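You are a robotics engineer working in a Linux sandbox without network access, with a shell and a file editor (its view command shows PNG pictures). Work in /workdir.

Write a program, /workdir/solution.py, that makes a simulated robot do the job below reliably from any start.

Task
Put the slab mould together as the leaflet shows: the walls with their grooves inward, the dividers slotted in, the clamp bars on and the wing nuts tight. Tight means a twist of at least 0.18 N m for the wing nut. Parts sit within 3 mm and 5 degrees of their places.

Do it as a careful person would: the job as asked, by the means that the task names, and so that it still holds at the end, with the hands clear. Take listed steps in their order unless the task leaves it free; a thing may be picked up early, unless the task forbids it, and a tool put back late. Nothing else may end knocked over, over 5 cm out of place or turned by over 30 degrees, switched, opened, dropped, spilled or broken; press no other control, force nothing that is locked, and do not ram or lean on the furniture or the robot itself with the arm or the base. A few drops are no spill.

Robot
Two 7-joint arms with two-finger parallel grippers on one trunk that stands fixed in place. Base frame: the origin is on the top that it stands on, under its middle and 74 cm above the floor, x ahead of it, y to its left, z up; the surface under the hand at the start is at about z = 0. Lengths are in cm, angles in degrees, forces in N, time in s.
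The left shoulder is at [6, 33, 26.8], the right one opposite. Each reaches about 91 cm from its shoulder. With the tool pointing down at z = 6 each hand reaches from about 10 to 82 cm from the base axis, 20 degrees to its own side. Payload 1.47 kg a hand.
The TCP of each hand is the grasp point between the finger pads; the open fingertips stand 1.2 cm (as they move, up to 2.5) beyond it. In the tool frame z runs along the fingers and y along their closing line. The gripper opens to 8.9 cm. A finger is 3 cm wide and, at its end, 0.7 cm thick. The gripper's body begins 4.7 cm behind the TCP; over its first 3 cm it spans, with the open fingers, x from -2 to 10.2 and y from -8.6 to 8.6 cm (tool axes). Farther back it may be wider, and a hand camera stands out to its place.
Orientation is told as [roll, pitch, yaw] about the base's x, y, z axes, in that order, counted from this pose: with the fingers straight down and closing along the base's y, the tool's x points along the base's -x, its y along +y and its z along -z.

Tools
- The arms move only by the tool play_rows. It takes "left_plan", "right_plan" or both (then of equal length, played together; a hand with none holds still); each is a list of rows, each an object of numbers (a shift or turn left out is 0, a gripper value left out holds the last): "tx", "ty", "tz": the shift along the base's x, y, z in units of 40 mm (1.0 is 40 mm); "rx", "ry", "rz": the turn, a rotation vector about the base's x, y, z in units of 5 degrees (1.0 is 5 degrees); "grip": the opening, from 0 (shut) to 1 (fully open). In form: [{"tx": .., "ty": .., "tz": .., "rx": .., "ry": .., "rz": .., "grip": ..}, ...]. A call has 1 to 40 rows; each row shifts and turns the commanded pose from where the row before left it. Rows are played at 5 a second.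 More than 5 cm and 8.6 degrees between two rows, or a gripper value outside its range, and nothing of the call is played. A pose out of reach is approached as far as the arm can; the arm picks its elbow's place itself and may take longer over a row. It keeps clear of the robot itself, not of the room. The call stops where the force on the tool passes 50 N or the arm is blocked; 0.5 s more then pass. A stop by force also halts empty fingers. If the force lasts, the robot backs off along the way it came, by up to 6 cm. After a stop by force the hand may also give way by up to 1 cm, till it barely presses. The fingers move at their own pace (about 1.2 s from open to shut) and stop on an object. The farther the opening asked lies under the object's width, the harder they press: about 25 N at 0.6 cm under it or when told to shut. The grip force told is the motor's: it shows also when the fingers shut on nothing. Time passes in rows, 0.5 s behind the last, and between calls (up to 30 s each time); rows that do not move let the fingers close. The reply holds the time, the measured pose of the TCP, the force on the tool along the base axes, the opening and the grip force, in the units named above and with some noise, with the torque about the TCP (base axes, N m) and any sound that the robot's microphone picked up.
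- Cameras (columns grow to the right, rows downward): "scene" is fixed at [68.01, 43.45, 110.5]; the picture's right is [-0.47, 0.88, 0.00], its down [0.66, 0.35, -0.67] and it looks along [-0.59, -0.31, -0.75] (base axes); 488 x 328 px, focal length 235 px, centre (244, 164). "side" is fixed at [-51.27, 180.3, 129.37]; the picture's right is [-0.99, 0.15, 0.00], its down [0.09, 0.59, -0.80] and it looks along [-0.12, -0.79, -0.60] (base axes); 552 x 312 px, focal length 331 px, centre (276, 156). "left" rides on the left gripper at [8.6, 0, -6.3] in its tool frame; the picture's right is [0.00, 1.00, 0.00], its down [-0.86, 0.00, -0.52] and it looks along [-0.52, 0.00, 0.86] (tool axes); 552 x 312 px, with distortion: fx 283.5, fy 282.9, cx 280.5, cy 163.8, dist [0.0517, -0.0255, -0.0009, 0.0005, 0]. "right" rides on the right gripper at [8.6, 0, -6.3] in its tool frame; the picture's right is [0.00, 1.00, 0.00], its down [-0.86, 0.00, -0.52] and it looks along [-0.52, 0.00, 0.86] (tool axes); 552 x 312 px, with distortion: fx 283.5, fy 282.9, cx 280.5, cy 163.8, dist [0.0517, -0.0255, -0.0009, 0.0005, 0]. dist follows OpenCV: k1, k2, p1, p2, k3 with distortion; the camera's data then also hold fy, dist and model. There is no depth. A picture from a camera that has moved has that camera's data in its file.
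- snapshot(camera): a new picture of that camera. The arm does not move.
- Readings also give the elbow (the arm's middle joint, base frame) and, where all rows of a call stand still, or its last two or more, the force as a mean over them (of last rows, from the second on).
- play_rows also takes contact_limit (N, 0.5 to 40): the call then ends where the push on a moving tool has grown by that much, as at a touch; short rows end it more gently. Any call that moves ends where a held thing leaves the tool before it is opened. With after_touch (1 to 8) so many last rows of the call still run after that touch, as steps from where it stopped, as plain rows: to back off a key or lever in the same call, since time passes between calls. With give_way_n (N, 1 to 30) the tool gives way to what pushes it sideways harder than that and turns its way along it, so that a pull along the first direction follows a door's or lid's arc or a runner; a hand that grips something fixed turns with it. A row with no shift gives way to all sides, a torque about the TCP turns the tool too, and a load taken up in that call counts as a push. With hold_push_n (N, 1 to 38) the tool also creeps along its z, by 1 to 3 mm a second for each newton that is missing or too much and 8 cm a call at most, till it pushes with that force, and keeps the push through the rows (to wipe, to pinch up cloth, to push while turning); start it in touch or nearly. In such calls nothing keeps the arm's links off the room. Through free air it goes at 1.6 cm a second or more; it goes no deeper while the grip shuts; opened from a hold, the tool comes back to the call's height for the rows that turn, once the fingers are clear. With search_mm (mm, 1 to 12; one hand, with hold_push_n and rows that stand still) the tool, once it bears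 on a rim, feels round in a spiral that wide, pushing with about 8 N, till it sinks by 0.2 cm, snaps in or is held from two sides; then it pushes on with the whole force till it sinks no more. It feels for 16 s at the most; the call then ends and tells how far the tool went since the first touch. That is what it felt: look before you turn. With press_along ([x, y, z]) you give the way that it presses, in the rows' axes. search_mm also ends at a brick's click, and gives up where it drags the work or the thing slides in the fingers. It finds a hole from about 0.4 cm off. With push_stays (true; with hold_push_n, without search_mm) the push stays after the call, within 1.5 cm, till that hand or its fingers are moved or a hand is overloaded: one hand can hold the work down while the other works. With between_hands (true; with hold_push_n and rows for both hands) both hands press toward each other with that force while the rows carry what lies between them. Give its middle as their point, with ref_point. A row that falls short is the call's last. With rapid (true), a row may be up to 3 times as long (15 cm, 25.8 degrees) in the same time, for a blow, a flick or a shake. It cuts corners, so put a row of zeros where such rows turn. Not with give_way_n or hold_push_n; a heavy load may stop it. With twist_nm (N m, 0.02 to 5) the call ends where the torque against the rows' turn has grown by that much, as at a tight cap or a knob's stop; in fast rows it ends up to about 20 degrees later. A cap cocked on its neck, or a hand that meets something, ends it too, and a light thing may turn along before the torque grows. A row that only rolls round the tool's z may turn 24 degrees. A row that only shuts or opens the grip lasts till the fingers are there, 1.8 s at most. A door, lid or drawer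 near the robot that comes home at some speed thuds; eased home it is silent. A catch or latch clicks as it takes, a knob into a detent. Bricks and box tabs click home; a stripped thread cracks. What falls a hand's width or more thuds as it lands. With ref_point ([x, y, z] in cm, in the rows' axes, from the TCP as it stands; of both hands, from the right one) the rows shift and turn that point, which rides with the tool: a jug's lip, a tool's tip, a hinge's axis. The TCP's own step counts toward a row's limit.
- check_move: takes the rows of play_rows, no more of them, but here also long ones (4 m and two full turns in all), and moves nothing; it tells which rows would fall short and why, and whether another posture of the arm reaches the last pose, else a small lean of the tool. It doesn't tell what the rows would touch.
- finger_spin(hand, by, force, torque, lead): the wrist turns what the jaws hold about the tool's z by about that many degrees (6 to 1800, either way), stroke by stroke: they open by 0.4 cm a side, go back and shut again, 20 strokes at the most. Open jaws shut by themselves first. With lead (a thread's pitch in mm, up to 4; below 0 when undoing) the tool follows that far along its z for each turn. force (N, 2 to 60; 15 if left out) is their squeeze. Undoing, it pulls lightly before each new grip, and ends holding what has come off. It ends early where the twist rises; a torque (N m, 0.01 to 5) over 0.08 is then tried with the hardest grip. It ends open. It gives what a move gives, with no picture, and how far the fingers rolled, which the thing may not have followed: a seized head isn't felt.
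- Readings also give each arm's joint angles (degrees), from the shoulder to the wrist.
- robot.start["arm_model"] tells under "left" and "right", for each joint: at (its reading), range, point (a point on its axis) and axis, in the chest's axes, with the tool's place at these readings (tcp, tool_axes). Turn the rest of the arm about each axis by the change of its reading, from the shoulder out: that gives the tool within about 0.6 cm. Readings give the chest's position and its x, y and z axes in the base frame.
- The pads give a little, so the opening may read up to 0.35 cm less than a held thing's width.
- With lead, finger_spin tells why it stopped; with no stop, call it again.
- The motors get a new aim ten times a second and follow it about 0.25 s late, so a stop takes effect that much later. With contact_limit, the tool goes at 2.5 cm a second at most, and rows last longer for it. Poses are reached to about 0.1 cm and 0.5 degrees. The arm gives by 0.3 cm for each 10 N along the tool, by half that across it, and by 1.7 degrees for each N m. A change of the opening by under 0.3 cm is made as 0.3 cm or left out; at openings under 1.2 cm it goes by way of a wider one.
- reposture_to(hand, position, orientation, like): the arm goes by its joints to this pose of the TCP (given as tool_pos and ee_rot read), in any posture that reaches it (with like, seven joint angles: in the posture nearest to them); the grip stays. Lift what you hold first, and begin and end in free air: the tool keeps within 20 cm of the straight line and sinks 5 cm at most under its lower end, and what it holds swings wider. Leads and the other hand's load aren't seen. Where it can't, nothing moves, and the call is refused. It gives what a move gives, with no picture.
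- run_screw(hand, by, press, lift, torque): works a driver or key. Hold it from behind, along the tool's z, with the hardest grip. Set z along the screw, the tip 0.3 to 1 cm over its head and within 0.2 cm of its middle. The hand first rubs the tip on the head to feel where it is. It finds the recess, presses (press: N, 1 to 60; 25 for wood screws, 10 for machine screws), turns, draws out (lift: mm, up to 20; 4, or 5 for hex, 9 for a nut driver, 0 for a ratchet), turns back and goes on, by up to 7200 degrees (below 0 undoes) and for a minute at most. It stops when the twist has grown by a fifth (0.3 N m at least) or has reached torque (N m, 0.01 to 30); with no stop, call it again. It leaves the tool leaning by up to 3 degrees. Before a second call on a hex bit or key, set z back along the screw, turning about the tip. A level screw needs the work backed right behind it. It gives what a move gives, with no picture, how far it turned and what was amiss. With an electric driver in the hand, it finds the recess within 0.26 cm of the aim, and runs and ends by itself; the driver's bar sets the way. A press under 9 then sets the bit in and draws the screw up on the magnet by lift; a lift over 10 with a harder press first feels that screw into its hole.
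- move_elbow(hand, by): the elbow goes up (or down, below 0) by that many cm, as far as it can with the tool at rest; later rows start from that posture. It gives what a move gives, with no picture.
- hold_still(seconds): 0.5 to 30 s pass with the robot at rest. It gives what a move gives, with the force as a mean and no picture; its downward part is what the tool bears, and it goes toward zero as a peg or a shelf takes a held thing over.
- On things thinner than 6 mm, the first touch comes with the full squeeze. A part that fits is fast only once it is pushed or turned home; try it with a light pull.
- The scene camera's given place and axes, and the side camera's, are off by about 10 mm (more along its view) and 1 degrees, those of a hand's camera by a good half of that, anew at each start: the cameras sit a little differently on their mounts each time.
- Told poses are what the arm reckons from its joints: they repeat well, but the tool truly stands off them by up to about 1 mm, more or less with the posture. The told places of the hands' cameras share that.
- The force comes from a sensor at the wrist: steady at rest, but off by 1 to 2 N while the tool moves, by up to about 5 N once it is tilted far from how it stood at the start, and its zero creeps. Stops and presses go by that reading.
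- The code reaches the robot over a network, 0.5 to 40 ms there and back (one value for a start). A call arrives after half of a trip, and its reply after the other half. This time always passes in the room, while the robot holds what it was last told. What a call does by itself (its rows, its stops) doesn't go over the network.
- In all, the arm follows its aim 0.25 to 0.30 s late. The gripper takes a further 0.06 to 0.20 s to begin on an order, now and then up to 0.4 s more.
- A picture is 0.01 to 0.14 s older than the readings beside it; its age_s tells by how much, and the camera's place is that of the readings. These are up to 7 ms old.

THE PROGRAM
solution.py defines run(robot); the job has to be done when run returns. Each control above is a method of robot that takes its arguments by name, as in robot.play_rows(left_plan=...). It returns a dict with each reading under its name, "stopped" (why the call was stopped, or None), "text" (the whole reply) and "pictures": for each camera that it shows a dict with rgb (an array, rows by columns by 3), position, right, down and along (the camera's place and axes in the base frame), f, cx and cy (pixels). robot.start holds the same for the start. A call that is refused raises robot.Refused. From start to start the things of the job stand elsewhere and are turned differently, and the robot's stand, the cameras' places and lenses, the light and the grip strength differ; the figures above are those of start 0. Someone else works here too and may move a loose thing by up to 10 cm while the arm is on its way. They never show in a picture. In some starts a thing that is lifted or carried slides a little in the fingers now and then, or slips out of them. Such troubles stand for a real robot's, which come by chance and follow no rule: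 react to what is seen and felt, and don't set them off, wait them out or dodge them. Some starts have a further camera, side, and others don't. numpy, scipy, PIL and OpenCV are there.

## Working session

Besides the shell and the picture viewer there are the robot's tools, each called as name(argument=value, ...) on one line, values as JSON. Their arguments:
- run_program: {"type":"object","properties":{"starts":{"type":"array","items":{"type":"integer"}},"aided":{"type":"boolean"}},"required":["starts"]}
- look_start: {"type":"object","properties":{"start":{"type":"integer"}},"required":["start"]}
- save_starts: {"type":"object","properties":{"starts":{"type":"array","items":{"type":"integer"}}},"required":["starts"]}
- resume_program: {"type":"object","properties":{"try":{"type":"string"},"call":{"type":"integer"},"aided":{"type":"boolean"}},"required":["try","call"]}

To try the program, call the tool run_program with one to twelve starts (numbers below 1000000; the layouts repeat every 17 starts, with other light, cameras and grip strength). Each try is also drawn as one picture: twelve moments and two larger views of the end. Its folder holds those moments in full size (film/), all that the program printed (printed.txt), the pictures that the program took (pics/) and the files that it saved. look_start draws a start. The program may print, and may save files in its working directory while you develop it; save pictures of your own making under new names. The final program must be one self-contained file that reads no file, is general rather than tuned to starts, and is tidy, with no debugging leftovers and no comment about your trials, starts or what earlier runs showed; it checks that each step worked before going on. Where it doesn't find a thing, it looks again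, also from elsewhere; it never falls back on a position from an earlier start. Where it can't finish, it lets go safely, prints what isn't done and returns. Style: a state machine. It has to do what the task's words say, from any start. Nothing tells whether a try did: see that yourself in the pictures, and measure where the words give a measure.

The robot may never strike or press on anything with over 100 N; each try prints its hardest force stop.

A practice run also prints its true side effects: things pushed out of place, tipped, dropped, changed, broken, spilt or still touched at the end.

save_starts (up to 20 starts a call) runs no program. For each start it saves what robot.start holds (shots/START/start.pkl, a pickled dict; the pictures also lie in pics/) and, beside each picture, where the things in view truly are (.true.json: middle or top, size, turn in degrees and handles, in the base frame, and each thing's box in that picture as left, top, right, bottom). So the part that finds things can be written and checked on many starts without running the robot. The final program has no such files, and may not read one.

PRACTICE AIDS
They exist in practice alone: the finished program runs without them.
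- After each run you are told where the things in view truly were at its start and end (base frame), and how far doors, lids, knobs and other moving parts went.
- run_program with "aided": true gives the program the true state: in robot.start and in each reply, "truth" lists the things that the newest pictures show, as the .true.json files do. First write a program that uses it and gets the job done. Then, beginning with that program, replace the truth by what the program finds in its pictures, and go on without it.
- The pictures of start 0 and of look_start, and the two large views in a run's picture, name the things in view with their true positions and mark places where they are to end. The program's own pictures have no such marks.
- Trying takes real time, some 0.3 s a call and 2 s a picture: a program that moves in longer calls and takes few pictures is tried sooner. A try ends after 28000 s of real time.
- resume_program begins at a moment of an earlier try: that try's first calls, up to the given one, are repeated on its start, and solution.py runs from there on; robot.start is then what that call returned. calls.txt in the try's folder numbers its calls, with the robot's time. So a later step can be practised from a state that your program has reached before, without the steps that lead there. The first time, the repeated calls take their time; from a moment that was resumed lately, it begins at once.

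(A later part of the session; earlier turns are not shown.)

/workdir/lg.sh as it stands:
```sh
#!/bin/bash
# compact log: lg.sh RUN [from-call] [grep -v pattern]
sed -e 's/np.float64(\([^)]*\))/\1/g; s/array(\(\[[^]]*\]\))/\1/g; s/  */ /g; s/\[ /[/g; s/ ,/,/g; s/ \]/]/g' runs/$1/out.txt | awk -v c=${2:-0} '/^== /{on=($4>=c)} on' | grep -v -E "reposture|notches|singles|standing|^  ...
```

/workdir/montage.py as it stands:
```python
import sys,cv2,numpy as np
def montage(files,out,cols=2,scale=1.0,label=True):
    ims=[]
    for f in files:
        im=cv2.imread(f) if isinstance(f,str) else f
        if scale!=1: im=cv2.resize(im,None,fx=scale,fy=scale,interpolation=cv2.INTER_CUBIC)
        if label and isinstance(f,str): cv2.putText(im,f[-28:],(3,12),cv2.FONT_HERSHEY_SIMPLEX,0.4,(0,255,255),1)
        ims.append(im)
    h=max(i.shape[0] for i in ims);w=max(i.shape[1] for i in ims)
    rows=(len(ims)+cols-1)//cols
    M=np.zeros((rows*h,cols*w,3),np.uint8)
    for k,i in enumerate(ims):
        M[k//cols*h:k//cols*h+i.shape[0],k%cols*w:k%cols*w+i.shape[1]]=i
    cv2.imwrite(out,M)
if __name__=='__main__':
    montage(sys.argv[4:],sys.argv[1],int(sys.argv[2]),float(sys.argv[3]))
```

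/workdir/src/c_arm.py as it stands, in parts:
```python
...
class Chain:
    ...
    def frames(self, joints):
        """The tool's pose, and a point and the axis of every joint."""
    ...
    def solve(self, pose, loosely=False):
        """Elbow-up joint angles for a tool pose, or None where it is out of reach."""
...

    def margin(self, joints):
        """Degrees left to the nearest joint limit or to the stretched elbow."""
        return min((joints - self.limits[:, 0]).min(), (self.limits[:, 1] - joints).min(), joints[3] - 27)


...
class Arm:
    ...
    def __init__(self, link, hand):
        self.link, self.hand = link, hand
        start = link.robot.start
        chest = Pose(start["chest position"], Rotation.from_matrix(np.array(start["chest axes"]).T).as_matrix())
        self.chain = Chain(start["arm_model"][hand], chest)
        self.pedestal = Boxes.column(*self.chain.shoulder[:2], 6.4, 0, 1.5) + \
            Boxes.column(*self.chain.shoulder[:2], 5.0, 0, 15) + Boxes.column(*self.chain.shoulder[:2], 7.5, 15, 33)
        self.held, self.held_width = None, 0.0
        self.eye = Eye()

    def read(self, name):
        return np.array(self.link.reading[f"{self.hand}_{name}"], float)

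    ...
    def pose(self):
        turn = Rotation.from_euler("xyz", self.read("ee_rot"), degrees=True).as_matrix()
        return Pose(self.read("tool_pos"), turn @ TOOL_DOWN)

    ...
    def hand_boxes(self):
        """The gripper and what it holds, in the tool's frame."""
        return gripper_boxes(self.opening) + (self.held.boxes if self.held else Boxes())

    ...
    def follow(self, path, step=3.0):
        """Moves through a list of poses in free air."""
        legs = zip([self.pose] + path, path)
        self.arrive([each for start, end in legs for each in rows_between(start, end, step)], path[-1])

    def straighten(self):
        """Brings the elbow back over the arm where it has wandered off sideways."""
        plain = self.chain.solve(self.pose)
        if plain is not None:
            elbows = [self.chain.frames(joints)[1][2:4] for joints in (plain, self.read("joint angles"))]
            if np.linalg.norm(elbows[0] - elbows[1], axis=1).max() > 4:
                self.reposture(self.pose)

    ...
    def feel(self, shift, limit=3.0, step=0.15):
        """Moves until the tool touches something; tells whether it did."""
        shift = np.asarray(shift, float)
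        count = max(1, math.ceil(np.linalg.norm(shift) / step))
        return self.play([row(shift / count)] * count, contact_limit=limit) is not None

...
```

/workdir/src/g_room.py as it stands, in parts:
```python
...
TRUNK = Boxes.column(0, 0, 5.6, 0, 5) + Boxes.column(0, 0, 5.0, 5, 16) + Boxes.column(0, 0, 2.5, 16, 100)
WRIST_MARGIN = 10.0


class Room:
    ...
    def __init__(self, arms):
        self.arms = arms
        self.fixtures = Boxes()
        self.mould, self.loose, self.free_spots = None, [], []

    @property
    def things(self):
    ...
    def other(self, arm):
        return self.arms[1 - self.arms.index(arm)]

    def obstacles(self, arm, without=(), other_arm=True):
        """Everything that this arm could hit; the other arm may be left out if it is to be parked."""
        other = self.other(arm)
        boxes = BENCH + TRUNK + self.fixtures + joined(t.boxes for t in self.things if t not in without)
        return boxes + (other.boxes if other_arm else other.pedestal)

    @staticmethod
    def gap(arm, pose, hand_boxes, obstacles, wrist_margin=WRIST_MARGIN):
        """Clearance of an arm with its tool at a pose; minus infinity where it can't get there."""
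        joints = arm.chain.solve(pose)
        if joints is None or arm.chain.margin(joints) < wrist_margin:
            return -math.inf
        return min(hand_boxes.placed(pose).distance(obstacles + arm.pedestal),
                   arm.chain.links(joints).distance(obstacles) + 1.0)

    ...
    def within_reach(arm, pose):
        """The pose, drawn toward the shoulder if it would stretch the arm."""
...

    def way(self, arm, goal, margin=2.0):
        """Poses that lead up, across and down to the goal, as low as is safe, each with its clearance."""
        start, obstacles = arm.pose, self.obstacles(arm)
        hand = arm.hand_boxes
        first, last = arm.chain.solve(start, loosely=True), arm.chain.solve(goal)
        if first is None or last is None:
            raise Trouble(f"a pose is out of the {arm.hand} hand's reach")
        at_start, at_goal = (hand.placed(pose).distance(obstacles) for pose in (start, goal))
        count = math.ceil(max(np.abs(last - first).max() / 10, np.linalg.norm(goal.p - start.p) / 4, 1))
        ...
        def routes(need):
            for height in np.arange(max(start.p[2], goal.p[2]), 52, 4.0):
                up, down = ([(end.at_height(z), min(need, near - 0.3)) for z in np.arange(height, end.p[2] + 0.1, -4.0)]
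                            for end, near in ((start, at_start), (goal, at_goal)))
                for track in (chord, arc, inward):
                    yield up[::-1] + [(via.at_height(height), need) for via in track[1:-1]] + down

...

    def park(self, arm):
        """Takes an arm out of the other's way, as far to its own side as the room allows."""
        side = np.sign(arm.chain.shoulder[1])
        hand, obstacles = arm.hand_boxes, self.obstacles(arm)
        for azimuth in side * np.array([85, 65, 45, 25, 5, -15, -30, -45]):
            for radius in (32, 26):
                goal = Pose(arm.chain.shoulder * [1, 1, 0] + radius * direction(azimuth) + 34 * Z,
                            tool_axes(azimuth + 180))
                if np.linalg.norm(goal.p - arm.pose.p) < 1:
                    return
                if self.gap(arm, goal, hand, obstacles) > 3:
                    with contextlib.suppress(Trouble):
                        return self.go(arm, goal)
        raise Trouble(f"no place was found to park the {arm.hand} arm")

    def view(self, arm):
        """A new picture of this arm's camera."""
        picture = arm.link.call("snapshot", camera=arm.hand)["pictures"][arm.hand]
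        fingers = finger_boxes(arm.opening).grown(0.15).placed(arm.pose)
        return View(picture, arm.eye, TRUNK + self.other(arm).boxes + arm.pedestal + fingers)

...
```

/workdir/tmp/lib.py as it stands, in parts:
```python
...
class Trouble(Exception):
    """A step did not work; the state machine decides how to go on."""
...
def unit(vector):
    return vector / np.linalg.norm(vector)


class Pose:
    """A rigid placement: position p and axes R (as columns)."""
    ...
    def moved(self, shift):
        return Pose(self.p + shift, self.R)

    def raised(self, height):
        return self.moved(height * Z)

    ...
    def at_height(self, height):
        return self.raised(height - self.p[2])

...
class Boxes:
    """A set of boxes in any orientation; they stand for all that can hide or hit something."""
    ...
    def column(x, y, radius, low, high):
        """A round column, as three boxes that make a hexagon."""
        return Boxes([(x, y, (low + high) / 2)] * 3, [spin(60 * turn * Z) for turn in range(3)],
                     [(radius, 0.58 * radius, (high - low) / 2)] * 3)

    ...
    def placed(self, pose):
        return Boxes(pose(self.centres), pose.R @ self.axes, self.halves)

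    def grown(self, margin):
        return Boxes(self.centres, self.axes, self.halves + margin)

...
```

```bash
cd /workdir && cat src/h_job.py
```

```text
# ---------------------------------------------------------------- the job

OUTLOOKS = ((28, 20, 42), (44, 14, 42), (14, 52, 42))
PECKS = [(0, 0, 0), (0, 0.06, 0), (0, -0.06, 0), (0.07, 0, 0), (-0.07, 0, 0), (0, 0, 0.4), (0, 0, -0.4),
         (0.06, 0.1, 0), (-0.06, -0.1, 0), (-0.12, 0.05, 0), (0.12, -0.05, 0)]
NUDGES = [(0, 0), (0.09, 0), (-0.09, 0), (0.17, 0), (-0.17, 0), (0, 0.09), (0, -0.09)]
REACHES = [(0, 0), (0, 0.2), (0, -0.2), (0, 0.4), (0, -0.4), (0.4, 0), (-0.4, 0)]
TIGHT = 0.26
SETBACKS_PER_PART, SETBACKS_IN_ALL = 8, 30


class Job:
    """The state machine. Each state is a method that returns the next state, or None at the end."""

    def __init__(self, robot):
        link = Link(robot)
        self.arms = [Arm(link, hand) for hand in HANDS]
        self.room = Room(self.arms)
        self.planner = Planner(self.room)
        self.views, self.bench = [], None
        self.plan = self.goal = self.sought = self.stray = None
        self.setbacks = self.all_setbacks = 0

    @property
    def mould(self):
        return self.room.mould

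    @property
    def hold(self):
        return self.plan.holds[0]

    def nearest_first(self, point):
        return sorted(self.arms, key=lambda arm: np.linalg.norm((point - arm.chain.shoulder)[:2]))

    # ------------------------------------------------------------ finding everything

    def look_around(self):
        """Each hand turns on the spot, high up, to find the base and the leaflet."""
        for arm in self.arms:
            arm.line(arm.pose.at_height(max(38, arm.pose.p[2])))
            spot = arm.pose.p
            if self.setbacks:
                spot = OUTLOOKS[self.setbacks % len(OUTLOOKS)] * np.array([1, np.sign(arm.chain.shoulder[1]), 1])
                self.room.park(self.room.other(arm))
            azimuth = heading(spot - arm.chain.shoulder)
            rolls = np.linspace(30, 330, 5)[::1 if (arm.pose.yaw + 180 - azimuth) % 360 < 180 else -1]
            arm.reposture(Pose(spot, tool_axes(azimuth + rolls[0])))
            for roll in rolls:
                arm.line(Pose(spot, tool_axes(azimuth + roll)))
                self.views.append(self.room.view(arm))
            arm.straighten()
        base = find_base(self.views)
        if base is None:
            raise Trouble("the base was not found")
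        for arm in self.arms:
            white_balance(self.views, base, arm.eye)
        leaflet = find_leaflet(self.views, base)
        if leaflet is None:
            raise Trouble("the leaflet was not found")
        self.room.mould, self.room.fixtures = Mould(base), leaflet_boxes(leaflet)
        self.bench = Pose(base.p, leaflet.R)
        return self.calibrate

    def calibrate(self):
        """Views of the base from all round give its place, and how the cameras sit on the hands."""
        base = self.mould.base
        middle = base.pose(FLOOR_TOP * Z)
        for arm in self.nearest_first(middle)[::-1]:
            poses = self.room.viewpoints(arm, middle, 30, 5)
            poses += self.room.viewpoints(arm, middle, 25, 2, slants=(0, 15, 45))[::-1]
            self.views += self.room.views_from(arm, poses)
        eyes, trials = [arm.eye for arm in self.arms], []
        for quarter in (0, 90):
            for eye in eyes:
                eye.error = np.zeros(6)
            group = Group([Thing(BASE, base.pose.turned(quarter * Z))], (1, 1, 0.05, 0, 0, 4))
            fit(self.views, [group], eyes=eyes, reaches=(12, 9) + COARSE)
            trials.append((group.quality, group.things[0].pose, [eye.error for eye in eyes]))
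        quality, base.pose, errors = max(trials, key=lambda trial: trial[0])
        log('  calibrate', [t[0] for t in trials], base.pose.p, base.pose.yaw, errors)
        if quality < 0.6:
            raise Trouble("the base's outline does not fit the pictures")
        for eye, error in zip(eyes, errors):
            eye.error = error
            white_balance(self.views, base.pose, eye)
        return self.survey

    def look_over(self, spots, distance, count):
        """Views of spots on the bench, each by the nearer arm that can see it."""
        plans = {arm: [] for arm in self.arms}
        for spot in spots:
            wanted = count
            for arm in self.nearest_first(spot):
                poses = self.room.viewpoints(arm, spot, distance, wanted) if wanted else []
                plans[arm] += poses
                wanted -= len(poses)
        return [view for arm, poses in plans.items() for view in self.room.views_from(arm, poses)]

    def survey(self):
        """Finds the parts in their holders and the wing nuts on the bench."""
        room, base = self.room, self.mould.base
        self.views += self.look_over(self.bench([(x, 3, 3) for x in (-36, -22, 22, 36)]), 30, 2)
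        for kinds, count in (([LONG_WALL], 2), ([SHORT_WALL], 2), ([ONE_SLOT, TWO_SLOT], 3), ([BAR], 2)):
            frame = self.bench.at_height(base.pose.p[2] + HOLDER_TOP)
            room.loose += find_standing(self.views, kinds, frame, (56, 28), room.things, count)
        groups = [Group([base], (1, 1, 0.1, 0, 0, 4))] + [Group([thing], LOOSE) for thing in room.loose]
        fit(self.views, groups, eyes=[arm.eye for arm in self.arms], reaches=(5,) + FINE)
        self.mould.level = base.pose.p[2]
        for kinds, width, rim in (((LONG_WALL, SHORT_WALL), 20.0, 2.5), ((ONE_SLOT, TWO_SLOT), 21.5, 1.75)):
            parts = [thing for thing in room.loose if thing.kind in kinds]
            if parts:
                boxes, free_spots = holder_boxes(parts, self.bench, width, rim)
                room.fixtures += boxes
                room.free_spots += free_spots
        room.loose += find_nuts(self.views, self.bench, (65, 50), (0.9,), room.things)
        log('  eyes', [a.eye.error for a in self.arms], [round(g.quality, 2) for g in groups], 'base', base.pose.p, base.pose.yaw)
        log(*['  found %s %s %.1f\n' % (t.kind.name, t.middle, t.pose.yaw) for t in room.loose])
        self.setbacks = 0
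        return self.choose

    def find(self, views, kind, point, radius):
        """Adds a part that the views show near a point to those known; tells whether there was one."""
        if kind is NUT:
            found = find_nuts(views, flat(*point[:2]), (radius, radius), (0.9, 3.0, 8.5), self.room.things)
        else:
            found = list(filter(None, [find_stray(views, kind, point, radius, self.room.things)]))
        log('  find', kind.name, point, [(t.middle, t.pose.R[2]) for t in found])
        self.room.loose += found
        self.stray = min(found, key=lambda thing: np.linalg.norm(thing.middle - point), default=None)
        return bool(found)

    def search_near(self):
        """Looks from all sides where a part was last known to be, and then round that spot."""
        kind, spot = self.sought[0], np.r_[self.sought[1][:2], 2.0]
        views = self.look_over([spot], 28, 4)
        if not self.find(views, kind, spot, 15):
            views += self.look_over([spot + 17 * direction(angle) for angle in range(0, 360, 90)], 30, 2)
            self.find(views, kind, spot, 30)
        return self.choose

    def search_wide(self):
        """Looks over the whole bench, spot by spot, for a part of the kind that is wanted next."""
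        kind = self.mould.open_places()[0].kind
        spots = self.bench([(x, y, 2) for x in (0, -28, 28, -52, 52) for y in (4, -20)])
        for spot in spots:
            if self.find(self.look_over([spot], 32, 3), kind, spot, 20):
                return self.choose
        print(f"No {kind.name} was found.")
        return self.give_up

    # ------------------------------------------------------------ fetching a part

    def choose(self):
        """Chooses the next part, its place, the hands and the grips; a part that had strayed goes first."""
        places = self.mould.open_places()
        if not places:
            return self.finish
        things = [thing for thing in self.room.loose if thing.kind is places[0].kind]
        if not things:
            return self.search_wide
        for place, thing in itertools.product(places, things):
            if self.mould.contains(place, thing):
                return self.adopt(place, thing)
        self.plan = self.planner.plan(places, [self.stray]) if self.stray in things else None
        self.plan = self.plan or self.planner.plan(places, things)
        if not self.plan:
            self.room.loose.remove(things[0])
            raise Missing(f"no way was found to fetch a {things[0].kind.name}", things[0].kind, things[0].middle)
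        log('  plan', self.plan.thing.kind.name, self.plan.thing.middle, [(h.arm.hand, h.grip.pose.p, h.grip.pose.R[:, 2], round(h.cost, 1), h.place and h.place.pose.p, h.turn) for h in self.plan.holds], [m.p for m in self.plan.meetings], self.plan.spot and self.plan.spot.p)
        return self.hover

    def adopt(self, place, thing):
        """Goes on with a part that has slipped into its place."""
        if thing.kind is not NUT:
            self.room.loose.remove(thing)
            place.thing = Thing(place.kind, self.mould.target(place))
            return self.choose
        puts = self.planner.puts([place], thing)
        if not puts:
            raise Trouble("no hand can turn the wing nut")
        self.plan = Plan(thing, puts[:1])
        arm = self.hold.arm
        self.room.park(self.room.other(arm))
        arm.set_opening(STROKE_OPENING)
        self.room.go(arm, self.stroke_pose(0).raised(5))
        arm.straighten()
        self.mould.measure([self.room.view(arm)], self.room.things)
        arm.line(self.stroke_pose(0))
        self.room.loose.remove(thing)
        return self.screw

    def hover(self):
        """Looks at the part from just above; if it has moved, the plan is made anew."""
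        thing, arm, grip = self.plan.thing, self.hold.arm, self.hold.grip
        pose, stance = thing.pose, thing.stance
        self.room.park(self.room.other(arm))
        arm.set_opening(grip.opening)
        self.room.go(arm, (pose @ grip.pose).backed(7))
        arm.straighten()
        if not relocate(thing, self.room.view(arm), self.room.things):
            self.room.loose.remove(thing)
            raise Missing(f"the {thing.kind.name} is not where it was", thing.kind, thing.middle)
        self.goal = thing.stance @ stance.inv() @ pose @ grip.pose
        shift, turn = pose.gap(thing.pose)
        log('  relocated', thing.middle, shift, turn)
        return self.choose if np.linalg.norm(shift) > 1 or np.linalg.norm(turn) > 15 else self.pick_up

    def pick_up(self):
        """Feels down to the part, shuts the fingers on it and lifts it."""
        thing, arm, grip = self.plan.thing, self.hold.arm, self.hold.grip
        along = self.goal.R[:, 2]
        arm.line(self.goal.backed(3.5))
        touched = arm.feel(self.goal.p + 0.3 * grip.low * along - arm.pose.p, step=0.3)
        log('  down', touched, arm.pose.gap(self.goal))
        if touched and (self.goal.p - arm.pose.p) @ along > 0.5:
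            arm.release(grip.opening)
            raise Trouble(f"the fingers met something at the {thing.kind.name}")
        if touched:
            arm.play([row(-(0.12 + finger_reach(grip.width) - finger_reach(grip.opening)) * along), row()])
        width = arm.shut()
        log('  gripped', width, grip.width, arm.pose.gap(self.goal))
        if not (grip.fits(width) or self.plan.spot and width > 0.2):
            arm.release(grip.opening)
            raise Trouble(f"the fingers missed the {thing.kind.name}")
        self.room.loose.remove(thing)
        arm.take(thing)
        if arm.feel(2 * Z, limit=10, step=0.4):
            arm.release(grip.opening)
            raise Missing(f"the {thing.kind.name} did not come free", thing.kind, thing.middle)
        arm.line(self.room.within_reach(arm, arm.pose.raised(5)))
        return self.carry

    def carry(self):
        if len(self.plan.holds) > 1:
            return self.hand_over
        return self.lay_down if self.plan.spot else self.line_up

    def hand_over(self):
        """The other hand takes the part in free air."""
        giving, taking = self.plan.holds[:2]
        giver, taker = giving.arm, taking.arm
        self.room.park(taker)
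        self.room.go(giver, self.plan.meetings[0] @ giver.held.pose.inv())
        giver.straighten()
        taker.set_opening(taking.grip.opening)
        self.room.go(taker, (giver.load.pose @ taking.grip.pose).backed(7))
        load = giver.load
        refit(load, [self.room.view(giver), self.room.view(taker)], (0.3, 0.15, 0.3, 2, 5, 2), giver.pose.backed(-2))
        giver.held.pose = giver.pose.inv() @ load.pose
        if not self.reach_for(giver, taker, taking.grip):
            raise Trouble(f"the {taker.hand} hand could not take the {load.kind.name}")
        taker.take(Thing(load.kind, giver.load.pose @ taking.grip.symmetry))
        del self.plan.holds[0], self.plan.meetings[0]
        giver.release(giving.grip.opening)
        self.room.park(giver)
        return self.carry

    @staticmethod
    def reach_for(giver, taker, grip):
        """Feels in with open fingers, a little to one side after each bump; tells whether they got the part."""
        for aside in REACHES:
            giver.check_hold()
            goal = giver.load.pose @ grip.pose @ Pose(np.r_[aside, 0])
            taker.line(goal.backed(3.5))
            taker.feel(goal.p - taker.pose.p, limit=2.5, step=0.25)
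            log('  reach', aside, taker.pose.gap(goal))
            if np.linalg.norm(goal.p - taker.pose.p) < 0.3 and grip.fits(taker.shut()):
                log('  taken', taker.opening, taker.wrench())
                return True
            taker.release(grip.opening)
        return False

    def lay_down(self):
        """Lays the part on a free spot, to be fetched from there."""
        arm, kind = self.hold.arm, self.plan.thing.kind
        self.room.go(arm, (self.plan.spot @ arm.held.pose.inv()).raised(2.5))
        if not arm.feel(-4 * Z, limit=2.0):
            raise Trouble(f"the {kind.name} found nothing to lie on")
        self.sought = kind, arm.load.middle
        arm.release(arm.opening + 2)
        return self.search_near

    # ------------------------------------------------------------ putting it in its place

    @property
    def target(self):
        return self.mould.target(self.hold.place, self.hold.turn)

    @property
    def foot(self):
        """Height of the held part's foot over the base's."""
        return self.hold.arm.load.pose.p[2] - self.mould.base.pose.p[2]

    def aim(self, height, aside=(0, 0, 0)):
        """The tool's pose that holds the part over its place, with its foot at a height; aside is x, y and yaw."""
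        part = self.target.at_height(self.mould.base.pose.p[2] + height) @ flat(aside[0], aside[1], 0, aside[2])
        return part @ self.hold.arm.held.pose.inv()

    def measure(self, doubt):
        """One view shows both the held part and the mould."""
        arm = self.hold.arm
        view, load = self.room.view(arm), arm.load
        if load.kind is not NUT:
            refit(load, [view], (doubt, 0.1, 0, 0, 0, 0.3), Pose(arm.pose.p, load.pose.R))
            arm.held.pose = arm.pose.inv() @ load.pose
        self.mould.measure([view], self.room.things + [load], doubt)

    def line_up(self):
        """Brings the part over its place; a touch on the rest beside it levels the part and tells its height."""
        arm, place = self.hold.arm, self.hold.place
        self.room.park(self.room.other(arm))
        self.room.go(arm, self.aim(STUD_TOP + 2.5))
        arm.straighten()
        self.measure(1.0)
        aside = self.mould.base.pose.R @ (place.rest - place.pose.p) * [1, 1, 0]
        arm.follow([self.aim(height).moved(aside) for height in (STUD_TOP + 2.5, place.rest[2] + 1.5)])
        touched = arm.feel(-2.5 * Z, limit=3 if place.kind is NUT else 7, step=0.12)
        log('  rest', touched, round(self.foot - place.rest[2], 3), arm.wrench())
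        if touched:
            load = arm.load.pose
            level = load.turned(math.degrees(load.R[2, 0]) * load.R[:, 1], arm.pose(1.5 * Z))
            arm.held.pose = arm.pose.inv() @ level.at_height(self.mould.base.pose.p[2] + place.rest[2])
        arm.line(arm.pose.raised(place.entry + 0.6 - self.foot))
        if not touched:
            raise Trouble(f"the {place.kind.name} did not meet the mould")
        for _ in range(2):
            arm.settle(self.aim(place.entry + 0.5))
            self.measure(0.15)
            log('  line up', arm.pose.gap(self.aim(place.entry + 0.5)))
        return self.seat

    def seat(self):
        """Lowers the part very gently, a little to one side each time that it stands on a rim."""
        arm, place = self.hold.arm, self.hold.place
        for aside in np.multiply(PECKS, (2.5, 2.5, 0) if place.kind is NUT else 1):
            arm.settle(self.aim(place.entry + 0.3, aside))
            log('   peck', aside, self.target.local(arm.load.pose.p), round(wrap(arm.load.pose.yaw - self.target.yaw), 2))
            arm.feel((place.entry - 0.45 - self.foot) * Z, limit=1.0, step=0.06)
            log('     at', round(self.foot - place.entry, 2), self.target.local(arm.load.pose.p))
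            if self.foot < place.entry - 0.3 and self.press_home():
                return self.let_go
            arm.play(rows_between(arm.pose, arm.pose.raised(place.entry + 0.3 - self.foot), 0.5))
        raise Trouble(f"the {place.kind.name} did not go in")

    def press_home(self):
        """Slides the part down in its guides, with a nudge where it catches; tells whether it is seated."""
        arm, place = self.hold.arm, self.hold.place
        seat = THREAD_TOP if place.kind is NUT else place.pose.p[2]
        axes, last = self.target.R[:, :2], np.zeros(2)
        for nudge in np.array(NUDGES):
            if nudge.any():
                arm.play([row(0.25 * Z), row(axes @ (nudge - last))])
                last = nudge
            arm.feel((seat - 0.3 - self.foot) * Z, limit=4.5)
            log('   pressed', nudge, round(self.foot - seat, 2), [w @ self.target.R for w in arm.wrench()])
            if self.foot < seat + 0.15:
                return True
        return False

    def let_go(self):
        """Lets go, and checks from above that the part is in its place."""
        arm, place = self.hold.arm, self.hold.place
        if place.kind is NUT:
            self.plan.thing.pose = arm.load.pose
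            return self.screw
        arm.release(self.hold.grip.opening)
        thing = place.thing = Thing(place.kind, self.target)
        arm.set_opening(FULL_OPEN)
        astray = self.mould.measure([self.room.view(arm)], self.room.things)
        log(*['     %s %s %.2f\n' % (p.kind.name, (self.mould.base.pose.inv() @ p.thing.pose).p - p.pose.p, wrap((self.mould.base.pose.inv() @ p.thing.pose).yaw - p.pose.yaw, 180)) for p in self.mould.places if p.thing])
        if thing in astray:
            place.thing = None
            raise Missing(f"the {place.kind.name} does not sit in its place", place.kind, thing.middle)
        self.setbacks = 0
        return self.choose

    def stroke_pose(self, angle):
        """The tool's pose on the wing nut's stud, so many degrees into a stroke."""
        nut = self.target.at_height(self.plan.thing.pose.p[2] + 0.1).turned(-angle * Z)
        return nut @ self.hold.grip.pose

    def screw(self):
        """Turns the wing nut down in half turns, until it is tight."""
        arm, nut = self.hold.arm, self.plan.thing
        off_centre = np.zeros(3)
        for stroke in range(22):
            arm.set_opening(STROKE_OPENING)
            angle = wrap(self.target.yaw - nut.pose.yaw - 80, 180) + 80
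            start = self.stroke_pose(angle).moved(off_centre)
            arm.roll(wrap(self.stroke_pose(90).yaw - arm.pose.yaw) + 90 - angle, 22.5)
            arm.line(start)
            force, idle = arm.read("contact_force"), arm.read("wrist_torque")[2]
            if not self.hold.grip.fits(arm.shut()):
                arm.release(STROKE_OPENING)
                raise Missing("the fingers missed the wing nut on its stud", NUT, nut.middle)
            log('  stroke', stroke, round(angle), arm.opening, arm.pose.p - start.p, 'F', arm.read('contact_force') - force)
            stopped = arm.roll(angle - 180, 12, twist_nm=0.1)
            log('      ', stopped, arm.pose.p - start.p, round(wrap(self.stroke_pose(90).yaw - arm.pose.yaw) + 90), 'F', arm.read('contact_force') - force, 'T', arm.read('wrist_torque')[2] - idle, arm.read('joint angles'))
            off_centre += 0.005 * (arm.read("contact_force") - force) * [1, 1, 0]
            tight = stopped and self.tighten()
            lower = max(nut.pose.p[2] - THREAD_PITCH * (180 - angle) / 360, self.target.p[2])
            nut.pose = flat(*self.target.p[:2], lower, arm.pose.yaw)
            if tight:
                arm.release(STROKE_OPENING)
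                self.hold.place.thing, self.setbacks = nut, 0
                return self.choose
        arm.release(STROKE_OPENING)
        raise Missing("the wing nut does not get tight", NUT, nut.middle)

    def tighten(self):
        """Turns on slowly; tells whether the wing nut bore the twist that counts as tight."""
        arm = self.hold.arm
        for _ in range(3):
            missing = TIGHT - arm.twist()
            log('    twist', round(TIGHT - missing, 3), round(wrap(self.stroke_pose(90).yaw - arm.pose.yaw) + 90, 1), arm.opening)
            if missing < 0:
                return True
            arm.roll(-10, 1.0, twist_nm=missing + 0.04)
        return False

    # ------------------------------------------------------------ setbacks and the end

    def setback(self, state, trouble):
        """The state to go on with after a trouble."""
        print(f"Setback: {trouble}.")
        self.setbacks += 1
        self.all_setbacks += 1
        if state in (self.give_up, self.finish):
            return None
        if self.setbacks > SETBACKS_PER_PART or self.all_setbacks > SETBACKS_IN_ALL:
            return self.give_up
        if state in (self.look_around, self.calibrate):
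            return self.look_around
        if isinstance(trouble, Missing):
            self.sought = trouble.kind, trouble.point
            return self.search_near
        if state in (self.hover, self.pick_up):
            self.planner.failed_picks.append(self.plan.thing.pose @ self.hold.grip.pose)
        return self.regroup

    def regroup(self):
        """Lifts the hands clear, and takes the job up again."""
        for arm in self.arms:
            if arm.pose.p[2] < 18:
                arm.feel((18 - arm.pose.p[2]) * Z, limit=10, step=0.5)
            arm.straighten()
        return self.carry if any(arm.held for arm in self.arms) else self.choose

    def give_up(self):
        """Lays down what a hand still holds."""
        for arm in self.arms:
            if arm.held:
                with contextlib.suppress(Trouble):
                    self.room.go(arm, (self.plan.thing.pose @ arm.held.pose.inv()).raised(3))
                arm.feel(-arm.pose.p[2] * Z, step=0.3)
                arm.release(arm.opening + 1.5)
        return self.finish

    def finish(self):
        """Takes the hands away, and tells what isn't done."""
        places = self.mould.places if self.mould else [place for step in leaflet_steps() for place in step]
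        left = [place.kind.name for place in places if not place.thing]
        print("Not done: " + ", ".join(left) + "." if left else "The mould is put together.")
        for arm in self.arms:
            with contextlib.suppress(Trouble):
                self.room.park(arm)
        return None


def run(robot):
    job = Job(robot)
    state = job.look_around
    while state:
        try:
            state = state()
        except Trouble as trouble:
            state = job.setback(state, trouble)
```

```bash
cd /workdir && cat devlog.py exp5.py off.py t15.py; ls; ls runs
```

```text
# ================= dev only
import pickle, time
np.set_printoptions(precision=3,suppress=True,linewidth=200)
OUT=open('out.txt','w')
def log(*a): print(*a,file=OUT,flush=True)
def st(tag,a): log(tag,a.hand,a.pose.p,a.read('ee_rot'),a.read('joint angles'),'F',a.read('contact_force'),'T',a.read('wrist_torque'),'w',a.opening,a.read('grasp_force'))
SHOTS=[]; TAG=['']
_view=Room.view
def _v(self,arm):
    v=_view(self,arm); r=arm.link.reading
    SHOTS.append(dict(hand=arm.hand,tag=TAG[0],picture=r['pictures'][arm.hand],reading={k:x for k,x in r.items() if k not in('pictures','text')})); v.number=len(SHOTS)-1
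    return v
Room.view=_v
_ti=Trouble.__init__
def _t(self,*a): log('   TROUBLE',*a); Exception.__init__(self,*a)
Trouble.__init__=_t
_rep=Arm.reposture
def _r(self,goal): log('   reposture',self.hand,self.read('joint angles')); _rep(self,goal)
Arm.reposture=_r
def dump(robot): pickle.dump(dict(shots=SHOTS,start={k:v for k,v in robot.start.items() if k!='pictures'}),open('shots.pkl','wb'))
_arr=Arm.arrive
def _a(self,rows,goal):
    j=self.read('joint angles')
    try: _arr(self,rows,goal)
    except Trouble:
        log('     from',j,'goal',goal.p,self.chain.solve(goal,True)); st('     at',self); log('     ',said(self.link.reading['text'])); raise
Arm.arrive=_a
import io, base64, zlib
CALLS=[0]
_call=Link.call
def _c(self,name,**k):
    r=_call(self,name,**k); CALLS[0]+=1; return r
Link.call=_c
def _named():
    d={k:v for k,v in globals().items() if isinstance(v,(type,Kind)) and getattr(v,'__module__','')==Kind.__module__}
    return d
class _P(pickle.Pickler):
    def persistent_id(s,o):
        if isinstance(o,Link): return 'link'
        if isinstance(o,View): return 'view'
        return s.names.get(id(o))
def save_state(job,state):
    f=io.BytesIO(); p=_P(f); p.names={id(v):k for k,v in _named().items()}; job.reading={k:x for k,x in job.arms[0].link.reading.items() if k not in('pictures','text','truth')}; p.dump((job,state.__name__))
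    STATES[CALLS[0]]=base64.b64encode(zlib.compress(f.getvalue())).decode()
STATES={}
def load_state(robot,text):
    link=Link(robot)
    class U(pickle.Unpickler):
        def persistent_load(s,k): return link if k=='link' else None if k=='view' else globals()[k]
    job,name=U(io.BytesIO(zlib.decompress(base64.b64decode(text)))).load()
    job.views=[]
    return job,getattr(job,name)
def dump(robot):
    pickle.dump(dict(shots=SHOTS,start={k:v for k,v in robot.start.items() if k!='pictures'}),open('shots.pkl','wb'))
    pickle.dump(STATES,open('states.pkl','wb'))
RESUME=None
JOB=[None]
def STOP(job,state): return False
_ls=load_state
def load_state(robot,text):
    job,state=_ls(robot,text)
    for t in job.room.things+([job.plan.thing] if job.plan else []): t.views=[v for v in t.views if v]
    return job,state
def said(t): return ' | '.join(l for l in t.split('\n') if not l.startswith(('left_','right_','chest','clock')) and 'joints allow' not in l)[:400]

def run(robot):
    if RESUME: CALLS[0]=RESUME[0]; job,state=load_state(robot,RESUME[1])
    else: job=Job(robot); state=job.look_around
    t0=time.time(); JOB[0]=job
    try:
        while state:
            save_state(job,state)
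            TAG[0]=state.__name__; log('==',state.__name__,'call',CALLS[0],'real',round(time.time()-t0),'clock',job.arms[0].link.reading['clock'],'shot',len(SHOTS))
            if STOP(job,state): break
            try: state=state()
            except Trouble as trouble: state=job.setback(state,trouble)
        log('end',round(time.time()-t0),len(SHOTS),'setbacks',job.all_setbacks)
    except Exception:
        import traceback; log(traceback.format_exc()); print(traceback.format_exc())
    finally: dump(robot)
import sys,json,glob,os,pickle,time
exec(open('/workdir/tmp/lib.py').read())
log=print
from montage import montage
np.set_printoptions(precision=3,suppress=True,linewidth=200)
CAM=Pose([8.64,0,-6.24],np.c_[[0,1,0],[-.8552,0,-.5182],[-.5182,0,.8552]])
def load_view(png,eye,opening=8.87):
    j=json.load(open(png[:-4]+'.json')); j['rgb']=cv2.imread(png)[...,::-1].copy()
    v=View(j,eye,Boxes()); v.robot_boxes=gripper_boxes(opening).placed(v.told@CAM.inv()).grown(.2); v.name=os.path.basename(png); return v
def draw(v,things,k=2,reach=1.5,gamma=.8,others=()):
    im=cv2.resize(((v.rgb[...,::-1]/255.)**gamma*255).astype(np.uint8),None,fx=k,fy=k,interpolation=cv2.INTER_CUBIC)
    c=v.colours()
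    for t in things:
        m=Match(v,c,t,joined(o.boxes for o in list(things)+list(others) if o is not t).grown(.15),reach)
        for p,h in zip(v.project(m.points),m.hits):
            cv2.circle(im,tuple(((p+.5)*k-.5).round().astype(int)),1 if k>2 else 0,(0,255,0) if h else (0,0,255),-1)
    return im
def edge_report(views,thing,others=()):
    """mean outward offset in cm for every straight edge"""
    o=thing.outline; key=np.round(np.c_[o.outward,(o.points*o.outward).sum(1),o.points[:,2]],2); acc={}
    for v in views:
        m=Match(v,v.colours(),thing,joined(x.boxes for x in others if x is not thing).grown(.15),2)
        rate=(m.pull*(o.outward[m.index]@thing.pose.R.T)).sum(1)
        for i,d,r,s in zip(m.index,m.offset,rate,m.strength):
            if s>3: acc.setdefault(tuple(key[i]),[]).append((d/r,d))
    for k,a in sorted(acc.items()):
        a=np.array(a)
        if len(a)>8: print('  n',np.array(k[:2]),'at',k[3],'z',k[4],'N',len(a),'cm %.3f px %.2f mad %.2f'%(np.median(a[:,0]),np.median(a[:,1]),np.median(abs(a[:,1]-np.median(a[:,1])))))
class FakeRobot:
    def __init__(s,start): s.start=start
def load_shots(path,eyes=None):
    D=pickle.load(open(path,'rb')); link=Link(FakeRobot(D['start'])); arms=[Arm(link,h) for h in HANDS]
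    eyes=eyes or {h:Eye() for h in HANDS}; V=[]
    for s in D['shots']:
        link.reading.update(s['reading']); a=arms[HANDS.index(s['hand'])]; o=arms[1-HANDS.index(s['hand'])]
        fingers=finger_boxes(a.opening)
        v=View(s['picture'],eyes[s['hand']],TRUNK+o.boxes+a.pedestal+fingers.placed(a.pose).grown(.15)); v.hand=s['hand']; v.truth=s['reading'].get('truth',[]); v.tag=s.get('tag'); v.tool=a.pose; V.append(v)
    return V,eyes,arms,D
def gray(a,k=1):
    lo,hi=np.percentile(a,[.2,99.9]); im=np.clip((a-lo)/(hi-lo),0,1)*255
    return cv2.resize(cv2.cvtColor(im.astype(np.uint8),cv2.COLOR_GRAY2BGR),None,fx=k,fy=k)
def all_truth(V):
    T=[]
    for v in V:
        for t in v.truth:
            if not any(t['name']==u['name'] and np.allclose(t['centre'],u['centre'],atol=.3) for u in T): T.append(t)
    return T
import base64,zlib,io
def state_of(run,call,link=None):
    S=pickle.load(open(f'runs/{run}/states.pkl','rb'))
    class U(pickle.Unpickler):
        def persistent_load(s,k): return link if k=='link' else None if k=='view' else globals()[k]
    return U(io.BytesIO(zlib.decompress(base64.b64decode(S[call])))).load()[0]
def load_run(run,call):
    job=state_of(run,call); V,eyes,arms,D=load_shots(f'runs/{run}/shots.pkl',{a.hand:a.eye for a in job.arms})
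    for a in job.arms: a.link=arms[0].link
    return V,job

def job_at(run,call):
    D=pickle.load(open(f'runs/{run}/shots.pkl','rb')); link=Link(FakeRobot(D['start'])); job=state_of(run,call,link)
    link.reading.update(getattr(job,'reading',{})); return job
def put(arm,pose,opening=None):
    r=arm.link.reading; r[arm.hand+'_tool_pos']=pose.p; r[arm.hand+'_ee_rot']=Rotation.from_matrix(pose.R@TOOL_DOWN).as_euler('xyz',degrees=True); r[arm.hand+'_joint angles']=arm.chain.solve(pose,True)
    if opening is not None: r[arm.hand+'_gripper_width']=opening
# planner on all layouts from the truth
exec(open('off.py').read())
from layouts import truth
log=lambda *a:0
K={k.name:k for k in (LONG_WALL,SHORT_WALL,TWO_SLOT,ONE_SLOT,BAR,NUT)}
def make(s):
    T=truth(s); st=pickle.load(open(f'shots/{s}/start.pkl','rb')); job=Job(FakeRobot(st)); room=job.room
    b=[t for t in T if 'base' in t['name']][0]; l=[t for t in T if t['name']=='leaflet'][0]
    base=flat(*b['centre'][:2],0,b['yaw']); room.mould=Mould(base)
    to=np.r_[np.array(l['centre'][:2])-b['centre'][:2],0]; yaw=l['yaw']+(0 if direction(l['yaw']+90)@to>0 else 180)
    leaf=flat(*l['centre'][:2],0,yaw)@Pose((0,-9.5,0)); room.fixtures=leaflet_boxes(leaf); job.bench=Pose(base.p,leaf.R)
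    for t in T:
        k=K.get(t['name'])
        if k is NUT: room.loose.append(Thing(k,Pose(t['centre'],spin(t['yaw']*Z)@spin(t['tilt']*X)).backed(1.05)))
        elif k: room.loose.append(Thing(k,flat(*t['centre'],t['yaw']).raised(-k.height/2)))
    for kinds,w,r in(((LONG_WALL,SHORT_WALL),20,2.5),((ONE_SLOT,TWO_SLOT),21.5,1.75)):
        p=[t for t in room.loose if t.kind in kinds]
        if p: bx,fs=holder_boxes(p,job.bench,w,r); room.fixtures+=bx; room.free_spots+=fs
    return job
if __name__=='__main__':
  for s in map(int,sys.argv[1:]):
    job=make(s); room=job.room; print('layout',s)
    while True:
        pl=job.mould.open_places()
        if not pl: break
        th=[t for t in room.loose if t.kind is pl[0].kind]
        if not th: print('   none',pl[0].kind.name); pl[0].thing=Thing(pl[0].kind,job.mould.target(pl[0])); continue
        t0=time.time(); p=job.planner.plan(pl,th)
        if not p: print('   NO PLAN',pl[0].kind.name,[t.middle for t in th],round(time.time()-t0,1)); room.loose.remove(th[0]); pl[0].thing=Thing(pl[0].kind,job.mould.target(pl[0])); continue
        print('  ',p.thing.kind.name,p.thing.middle.round(0),[(h.arm.hand[0],round(h.cost,1),round(h.grip.cost,1)) for h in p.holds],[m.p.round(0) for m in p.meetings],p.spot and p.spot.p.round(0),'%.1fs'%(time.time()-t0))
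        if p.spot: p.thing.pose=p.spot; continue
        h=p.holds[-1]; room.loose.remove(p.thing); h.place.thing=Thing(h.place.kind,job.mould.target(h.place,h.turn))
an1.py
ba.py
base_lib.py
build.sh
cal1.py
devlog.py
exp1.py
exp2.py
exp3.py
exp4.py
exp5.py
exp6.py
fit_base.py
fit_div.py
fit_walls.py
fitgeo.py
gripfit.py
layouts.py
lg.sh
montage.py
o1.py
o2.py
off.py
out.txt
pics
res.sh
runs
shots
show.py
show_truth.py
solution.py
src
start0
t1.py
t10.py
t11.py
t12.py
t13.py
t14.py
t15.py
t16.py
t2.py
t3.py
t4.py
t5.py
t6.py
t7.py
t8.py
t9.py
tmp
vlib.py
002_start0
003_start0
004_start0
005_start0
006_start0
007_start0
008_start0
009_start0
010_start1
010_start13
011_start1
011_start13
012_start1
012_start13
013_start0
014_start0
015_start0
015_start2
016_start0
017_start0
```

```bash
cd /workdir && python - <<'P'
import re
s=open('src/g_room.py').read()
a=s.index('    def way(self, arm, goal'); b=s.index('    def park(self, arm):')
s=s[:a]+'''    def routes(self, arm, goal, obstacles, need):
        """Ways to a goal, the plainest first: lists of poses, each with the clearance that it must have."""
        start, chain = arm.pose, arm.chain
        at_start, at_goal = (min(need, arm.hand_boxes.placed(pose).distance(obstacles) - 0.3) for pose in (start, goal))

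        def rise(end, height, least):
            return [(end.at_height(z), least) for z in np.arange(height, end.p[2] + 0.1, -4.0)]

        if not arm.balked:
            arc = chain.arc(chain.solve(start, loosely=True), chain.solve(goal))
            shares = np.linspace(0, 1, len(arc) + 2)[1:-1]
            chord = [Pose(start.p + share * (goal.p - start.p), via.R) for share, via in zip(shares, arc)]
            inward = [via.moved(12 * math.sin(math.pi * share) * unit((chain.shoulder - via.p) * [1, 1, 0]))
                      for share, via in zip(shares, arc)]
            yield [(via, need) for via in chord]
            for height, track in itertools.product(np.arange(max(start.p[2], goal.p[2]), 52, 4.0), (chord, arc, inward)):
                across = [(via.at_height(height), need) for via in track]
                yield rise(start, height, at_start)[::-1] + across + rise(goal, height, at_goal)
        for attempt in range(150):
            tops = [end.raised(self.chance.choice([0, 4, 8, 12, 16])) for end in (start, goal)]
            first, last = (chain.solve(top, loosely=True) for top in tops)
            if first is not None and last is not None:
                middle = (first + last) / 2 + self.chance.normal(size=7) * DETOUR * min(1, 0.3 + attempt / 40)
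                across = chain.arc(first, middle) + [chain.frames(middle)[0]] + chain.arc(middle, last)
                yield (rise(start, tops[0].p[2], at_start)[::-1] + [(via, need) for via in across]
                       + rise(goal, tops[1].p[2], at_goal))

    def way(self, arm, goal):
        """Poses that lead safely to the goal, each with its clearance."""
        obstacles, hand = self.obstacles(arm), arm.hand_boxes
        first, last = arm.chain.solve(arm.pose, loosely=True), arm.chain.solve(goal)
        if first is None or last is None:
            raise Trouble(f"a pose is out of the {arm.hand} hand's reach")
        for route in itertools.chain(*(self.routes(arm, goal, obstacles, need) for need in (2.0, 0.8))):
            way, joints = [], [first]
            for via, least in route:
                via = self.within_reach(arm, via)
                gap = self.gap(arm, via, hand, obstacles, 2)
                if gap < least:
                    break
                way.append((via, gap))
                joints.append(arm.chain.solve(via))
            else:
                if np.abs(np.diff(joints + [last], axis=0)).max() < 45:
                    return way + [(goal, 0.0)]
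        raise Trouble(f"no free way was found for the {arm.hand} hand")

    def go(self, arm, goal):
        """Moves along a free way, in legs between which the elbow is brought back."""
        way, leg = self.way(arm, goal), []
        arm.balked = True
        for via, gap in way:
            leg.append(via)
            if via is goal or len(leg) >= 7 and gap > 4:
                arm.follow(leg)
                if via is not goal:
                    arm.straighten()
                leg = []
        arm.balked = False

    def back_out(self, arm):
        """Feels a hand up and toward its own side of the room, after a move that went wrong."""
        if arm.pose.p[2] < 18:
            arm.feel((18 - arm.pose.p[2]) * Z, limit=10, step=0.5)
        if arm.balked:
            home = arm.chain.shoulder + 36 * unit((arm.pose.p - arm.chain.shoulder) * [1, 1, 0])
            arm.feel(6 * unit(home - arm.pose.p), limit=10, step=0.5)
        arm.straighten()

'''+s[b:]
s=s.replace('''WRIST_MARGIN = 10.0
''','''WRIST_MARGIN = 10.0
DETOUR = np.array([25, 20, 0, 25, 25, 25, 25])
''')
s=s.replace('''        self.mould, self.loose, self.free_spots = None, [], []
''','''        self.mould, self.loose, self.free_spots = None, [], []
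        self.chance = np.random.default_rng(0)
''')
s=s.replace('''        return boxes + (other.boxes if other_arm else other.pedestal)
''','''        boxes += other.pedestal + Boxes.column(*other.chain.shoulder[:2], 12.5, 17, 36)
        return boxes + other.boxes(1.5) if other_arm else boxes
''')
s=s.replace("distance(obstacles + arm.pedestal),","distance(obstacles + arm.pedestal.grown(0.7)),")
s=s.replace("self.other(arm).boxes + arm.pedestal + fingers","self.other(arm).boxes() + arm.pedestal + fingers")
open('src/g_room.py','w').write(s)

s=open('src/c_arm.py').read()
s=s.replace('''    @property
    def boxes(self):
        """The whole arm as it stands now."""
        return self.pedestal + self.chain.links(self.read("joint angles")) + self.hand_boxes.placed(self.pose)
''','''    def boxes(self, margin=0.0):
        """The whole arm as it stands now, with a margin round its links."""
        links = self.chain.links(self.read("joint angles")).grown(margin)
        return self.pedestal + links + self.hand_boxes.placed(self.pose)
''')
s=s.replace('''        self.held, self.held_width = None, 0.0
''','''        self.held, self.held_width = None, 0.0
        self.balked = False
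''')
s=s.replace('''    def margin(self, joints):''','''    def arc(self, first, last):
        """The tool's poses on the way from one set of joint angles to another, without the ends."""
        distance = np.linalg.norm(self.frames(last)[0].p - self.frames(first)[0].p)
        count = math.ceil(max(np.abs(last - first).max() / 10, distance / 4, 1))
        return [self.frames(joints)[0] for joints in np.linspace(first, last, count + 1)[1:-1]]

    def margin(self, joints):''')
open('src/c_arm.py','w').write(s)

s=open('src/h_job.py').read()
s=s.replace('''            if arm.pose.p[2] < 18:
                arm.feel((18 - arm.pose.p[2]) * Z, limit=10, step=0.5)
            arm.straighten()
''','''            self.room.back_out(arm)
''')
open('src/h_job.py','w').write(s)
s=open('off.py').read()
s=s.replace("TRUNK+o.boxes+a.pedestal","TRUNK+o.boxes()+a.pedestal")
s=s.replace("link.reading.update(getattr(job,'reading',{})); return job","link.reading.update(getattr(job,'reading',{})); upgrade(job); return job")
s+='''
def upgrade(job):
    job.room.__dict__.setdefault('chance',np.random.default_rng(0))
    for a in job.arms: a.__dict__.setdefault('balked',False)
'''
open('off.py','w').write(s)
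s=open('devlog.py').read()
s=s.replace("    return job,state\ndef said","    job.room.__dict__.setdefault('chance',np.random.default_rng(0))\n    for a in job.arms: a.__dict__.setdefault('balked',False)\n    return job,state\ndef said")
open('devlog.py','w').write(s)
P
./build.sh devlog.py exp5.py; ./lg.sh 015_start2 455 | head -30; cat t16.py | head -30
```

```text
== let_go call 458 real 658 clock 838.2 shot 76
 mould q 0.92 n 1007 [0.03 0.037 -0.058 0.046 -0.148 -0.097] [0.004 0.005 0.004 0.027 0.027 0.018]
 long wall [-0.002 0.076 -0.] 0.04
 long wall [0.014 -0.035 -0.] -0.27
 short wall [0.081 -0.026 -0.] 0.10
 short wall [-0.084 -0.038 -0.] -0.03
 two-slot divider [0.065 -0.038 0.] -0.20
 one-slot divider [-0.028 0.046 -0.] 0.07
 one-slot divider [-0. 0.036 0.] -0.02
 clamp bar [0.007 -0.095 -0.] 0.12
 clamp bar [-0.047 0.107 0.] -0.13
== choose call 462 real 661 clock 843.1 shot 77
 plan wing nut [43.364 36.49 0.721] [('left', [-0.124, 1.403, -0.275], [0.055, -0.879, 0.474], 0.6, None, 0), ('right', [0., 0., 3.787], [0., 0., -1.], 0.1, [9., -11., 8.2], 270)] [[40.019, 29.147, 9.
== hover call 462 real 663 clock 843.1 shot 77
 refit nut q 0.90 1 ([0.058, -0.066, -0.], [0., -0., 0.247])
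 relocated [43.457 36.388 0.573] [0.091 -0.15 -0.138] [2.025 0.294 1.906]
== pick_up call 471 real 676 clock 868.5 shot 78
 down True ([-0.032, -0.041, 0.081], [0.125, 0.186, 0.518])
 gripped 3.52 3.5301691831172155 ([-0.012, -0.031, -0.099], [0.124, 0.186, 0.118])
== hand_over call 477 real 682 clock 879.0 shot 78
 TROUBLE no free way was found for the right hand
== regroup call 480 real 691 clock 887.5 shot 78
== hand_over call 482 real 696 clock 894.1 shot 78
 TROUBLE no free way was found for the right hand
== regroup call 484 real 701 clock 896.9 shot 78
== hand_over call 485 real 705 clock 902.4 shot 78
 TROUBLE no free way was found for the right hand
== regroup call 487 real 709 clock 905.1 shot 78
== hand_over call 488 real 714 clock 910.6 shot 78
 TROUBLE no free way was found for the right hand
exec(open('off.py').read())
from collections import Counter
D=pickle.load(open('runs/017_start0/probe.pkl','rb')); job=Job(FakeRobot(pickle.load(open('shots/0/start.pkl','rb')))); L,R=job.arms
print(Counter(d['why'] for d in D))
rows=[]
for d in D:
    p=Pose(d['p'],d['R']); j=L.chain.solve(p,True)
    if j is None or 'meet' not in d['why']: continue
    h=gripper_boxes(3.0).placed(p); l=L.chain.links(j); ol=R.chain.links(d['rj'])+gripper_boxes(8.87).placed(Pose(*d['rp']))
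    c=[h.distance(R.pedestal+ol),l.distance(R.pedestal+ol),h.distance(TRUNK),l.distance(TRUNK),h.distance(L.pedestal)]
    rows.append((d['why'][14:],round(min(c),1),d['kind'],d['az'],d['yaw'],d['p'].round(0),np.round(c,1)))
for w in sorted({r[0] for r in rows}):
    rr=sorted([r for r in rows if r[0]==w],key=lambda r:-r[1]); print(w,len(rr),[r[1] for r in rr[::max(1,len(rr)//12)]])
    for r in rr[:7]: print('   ',*r[1:])
```

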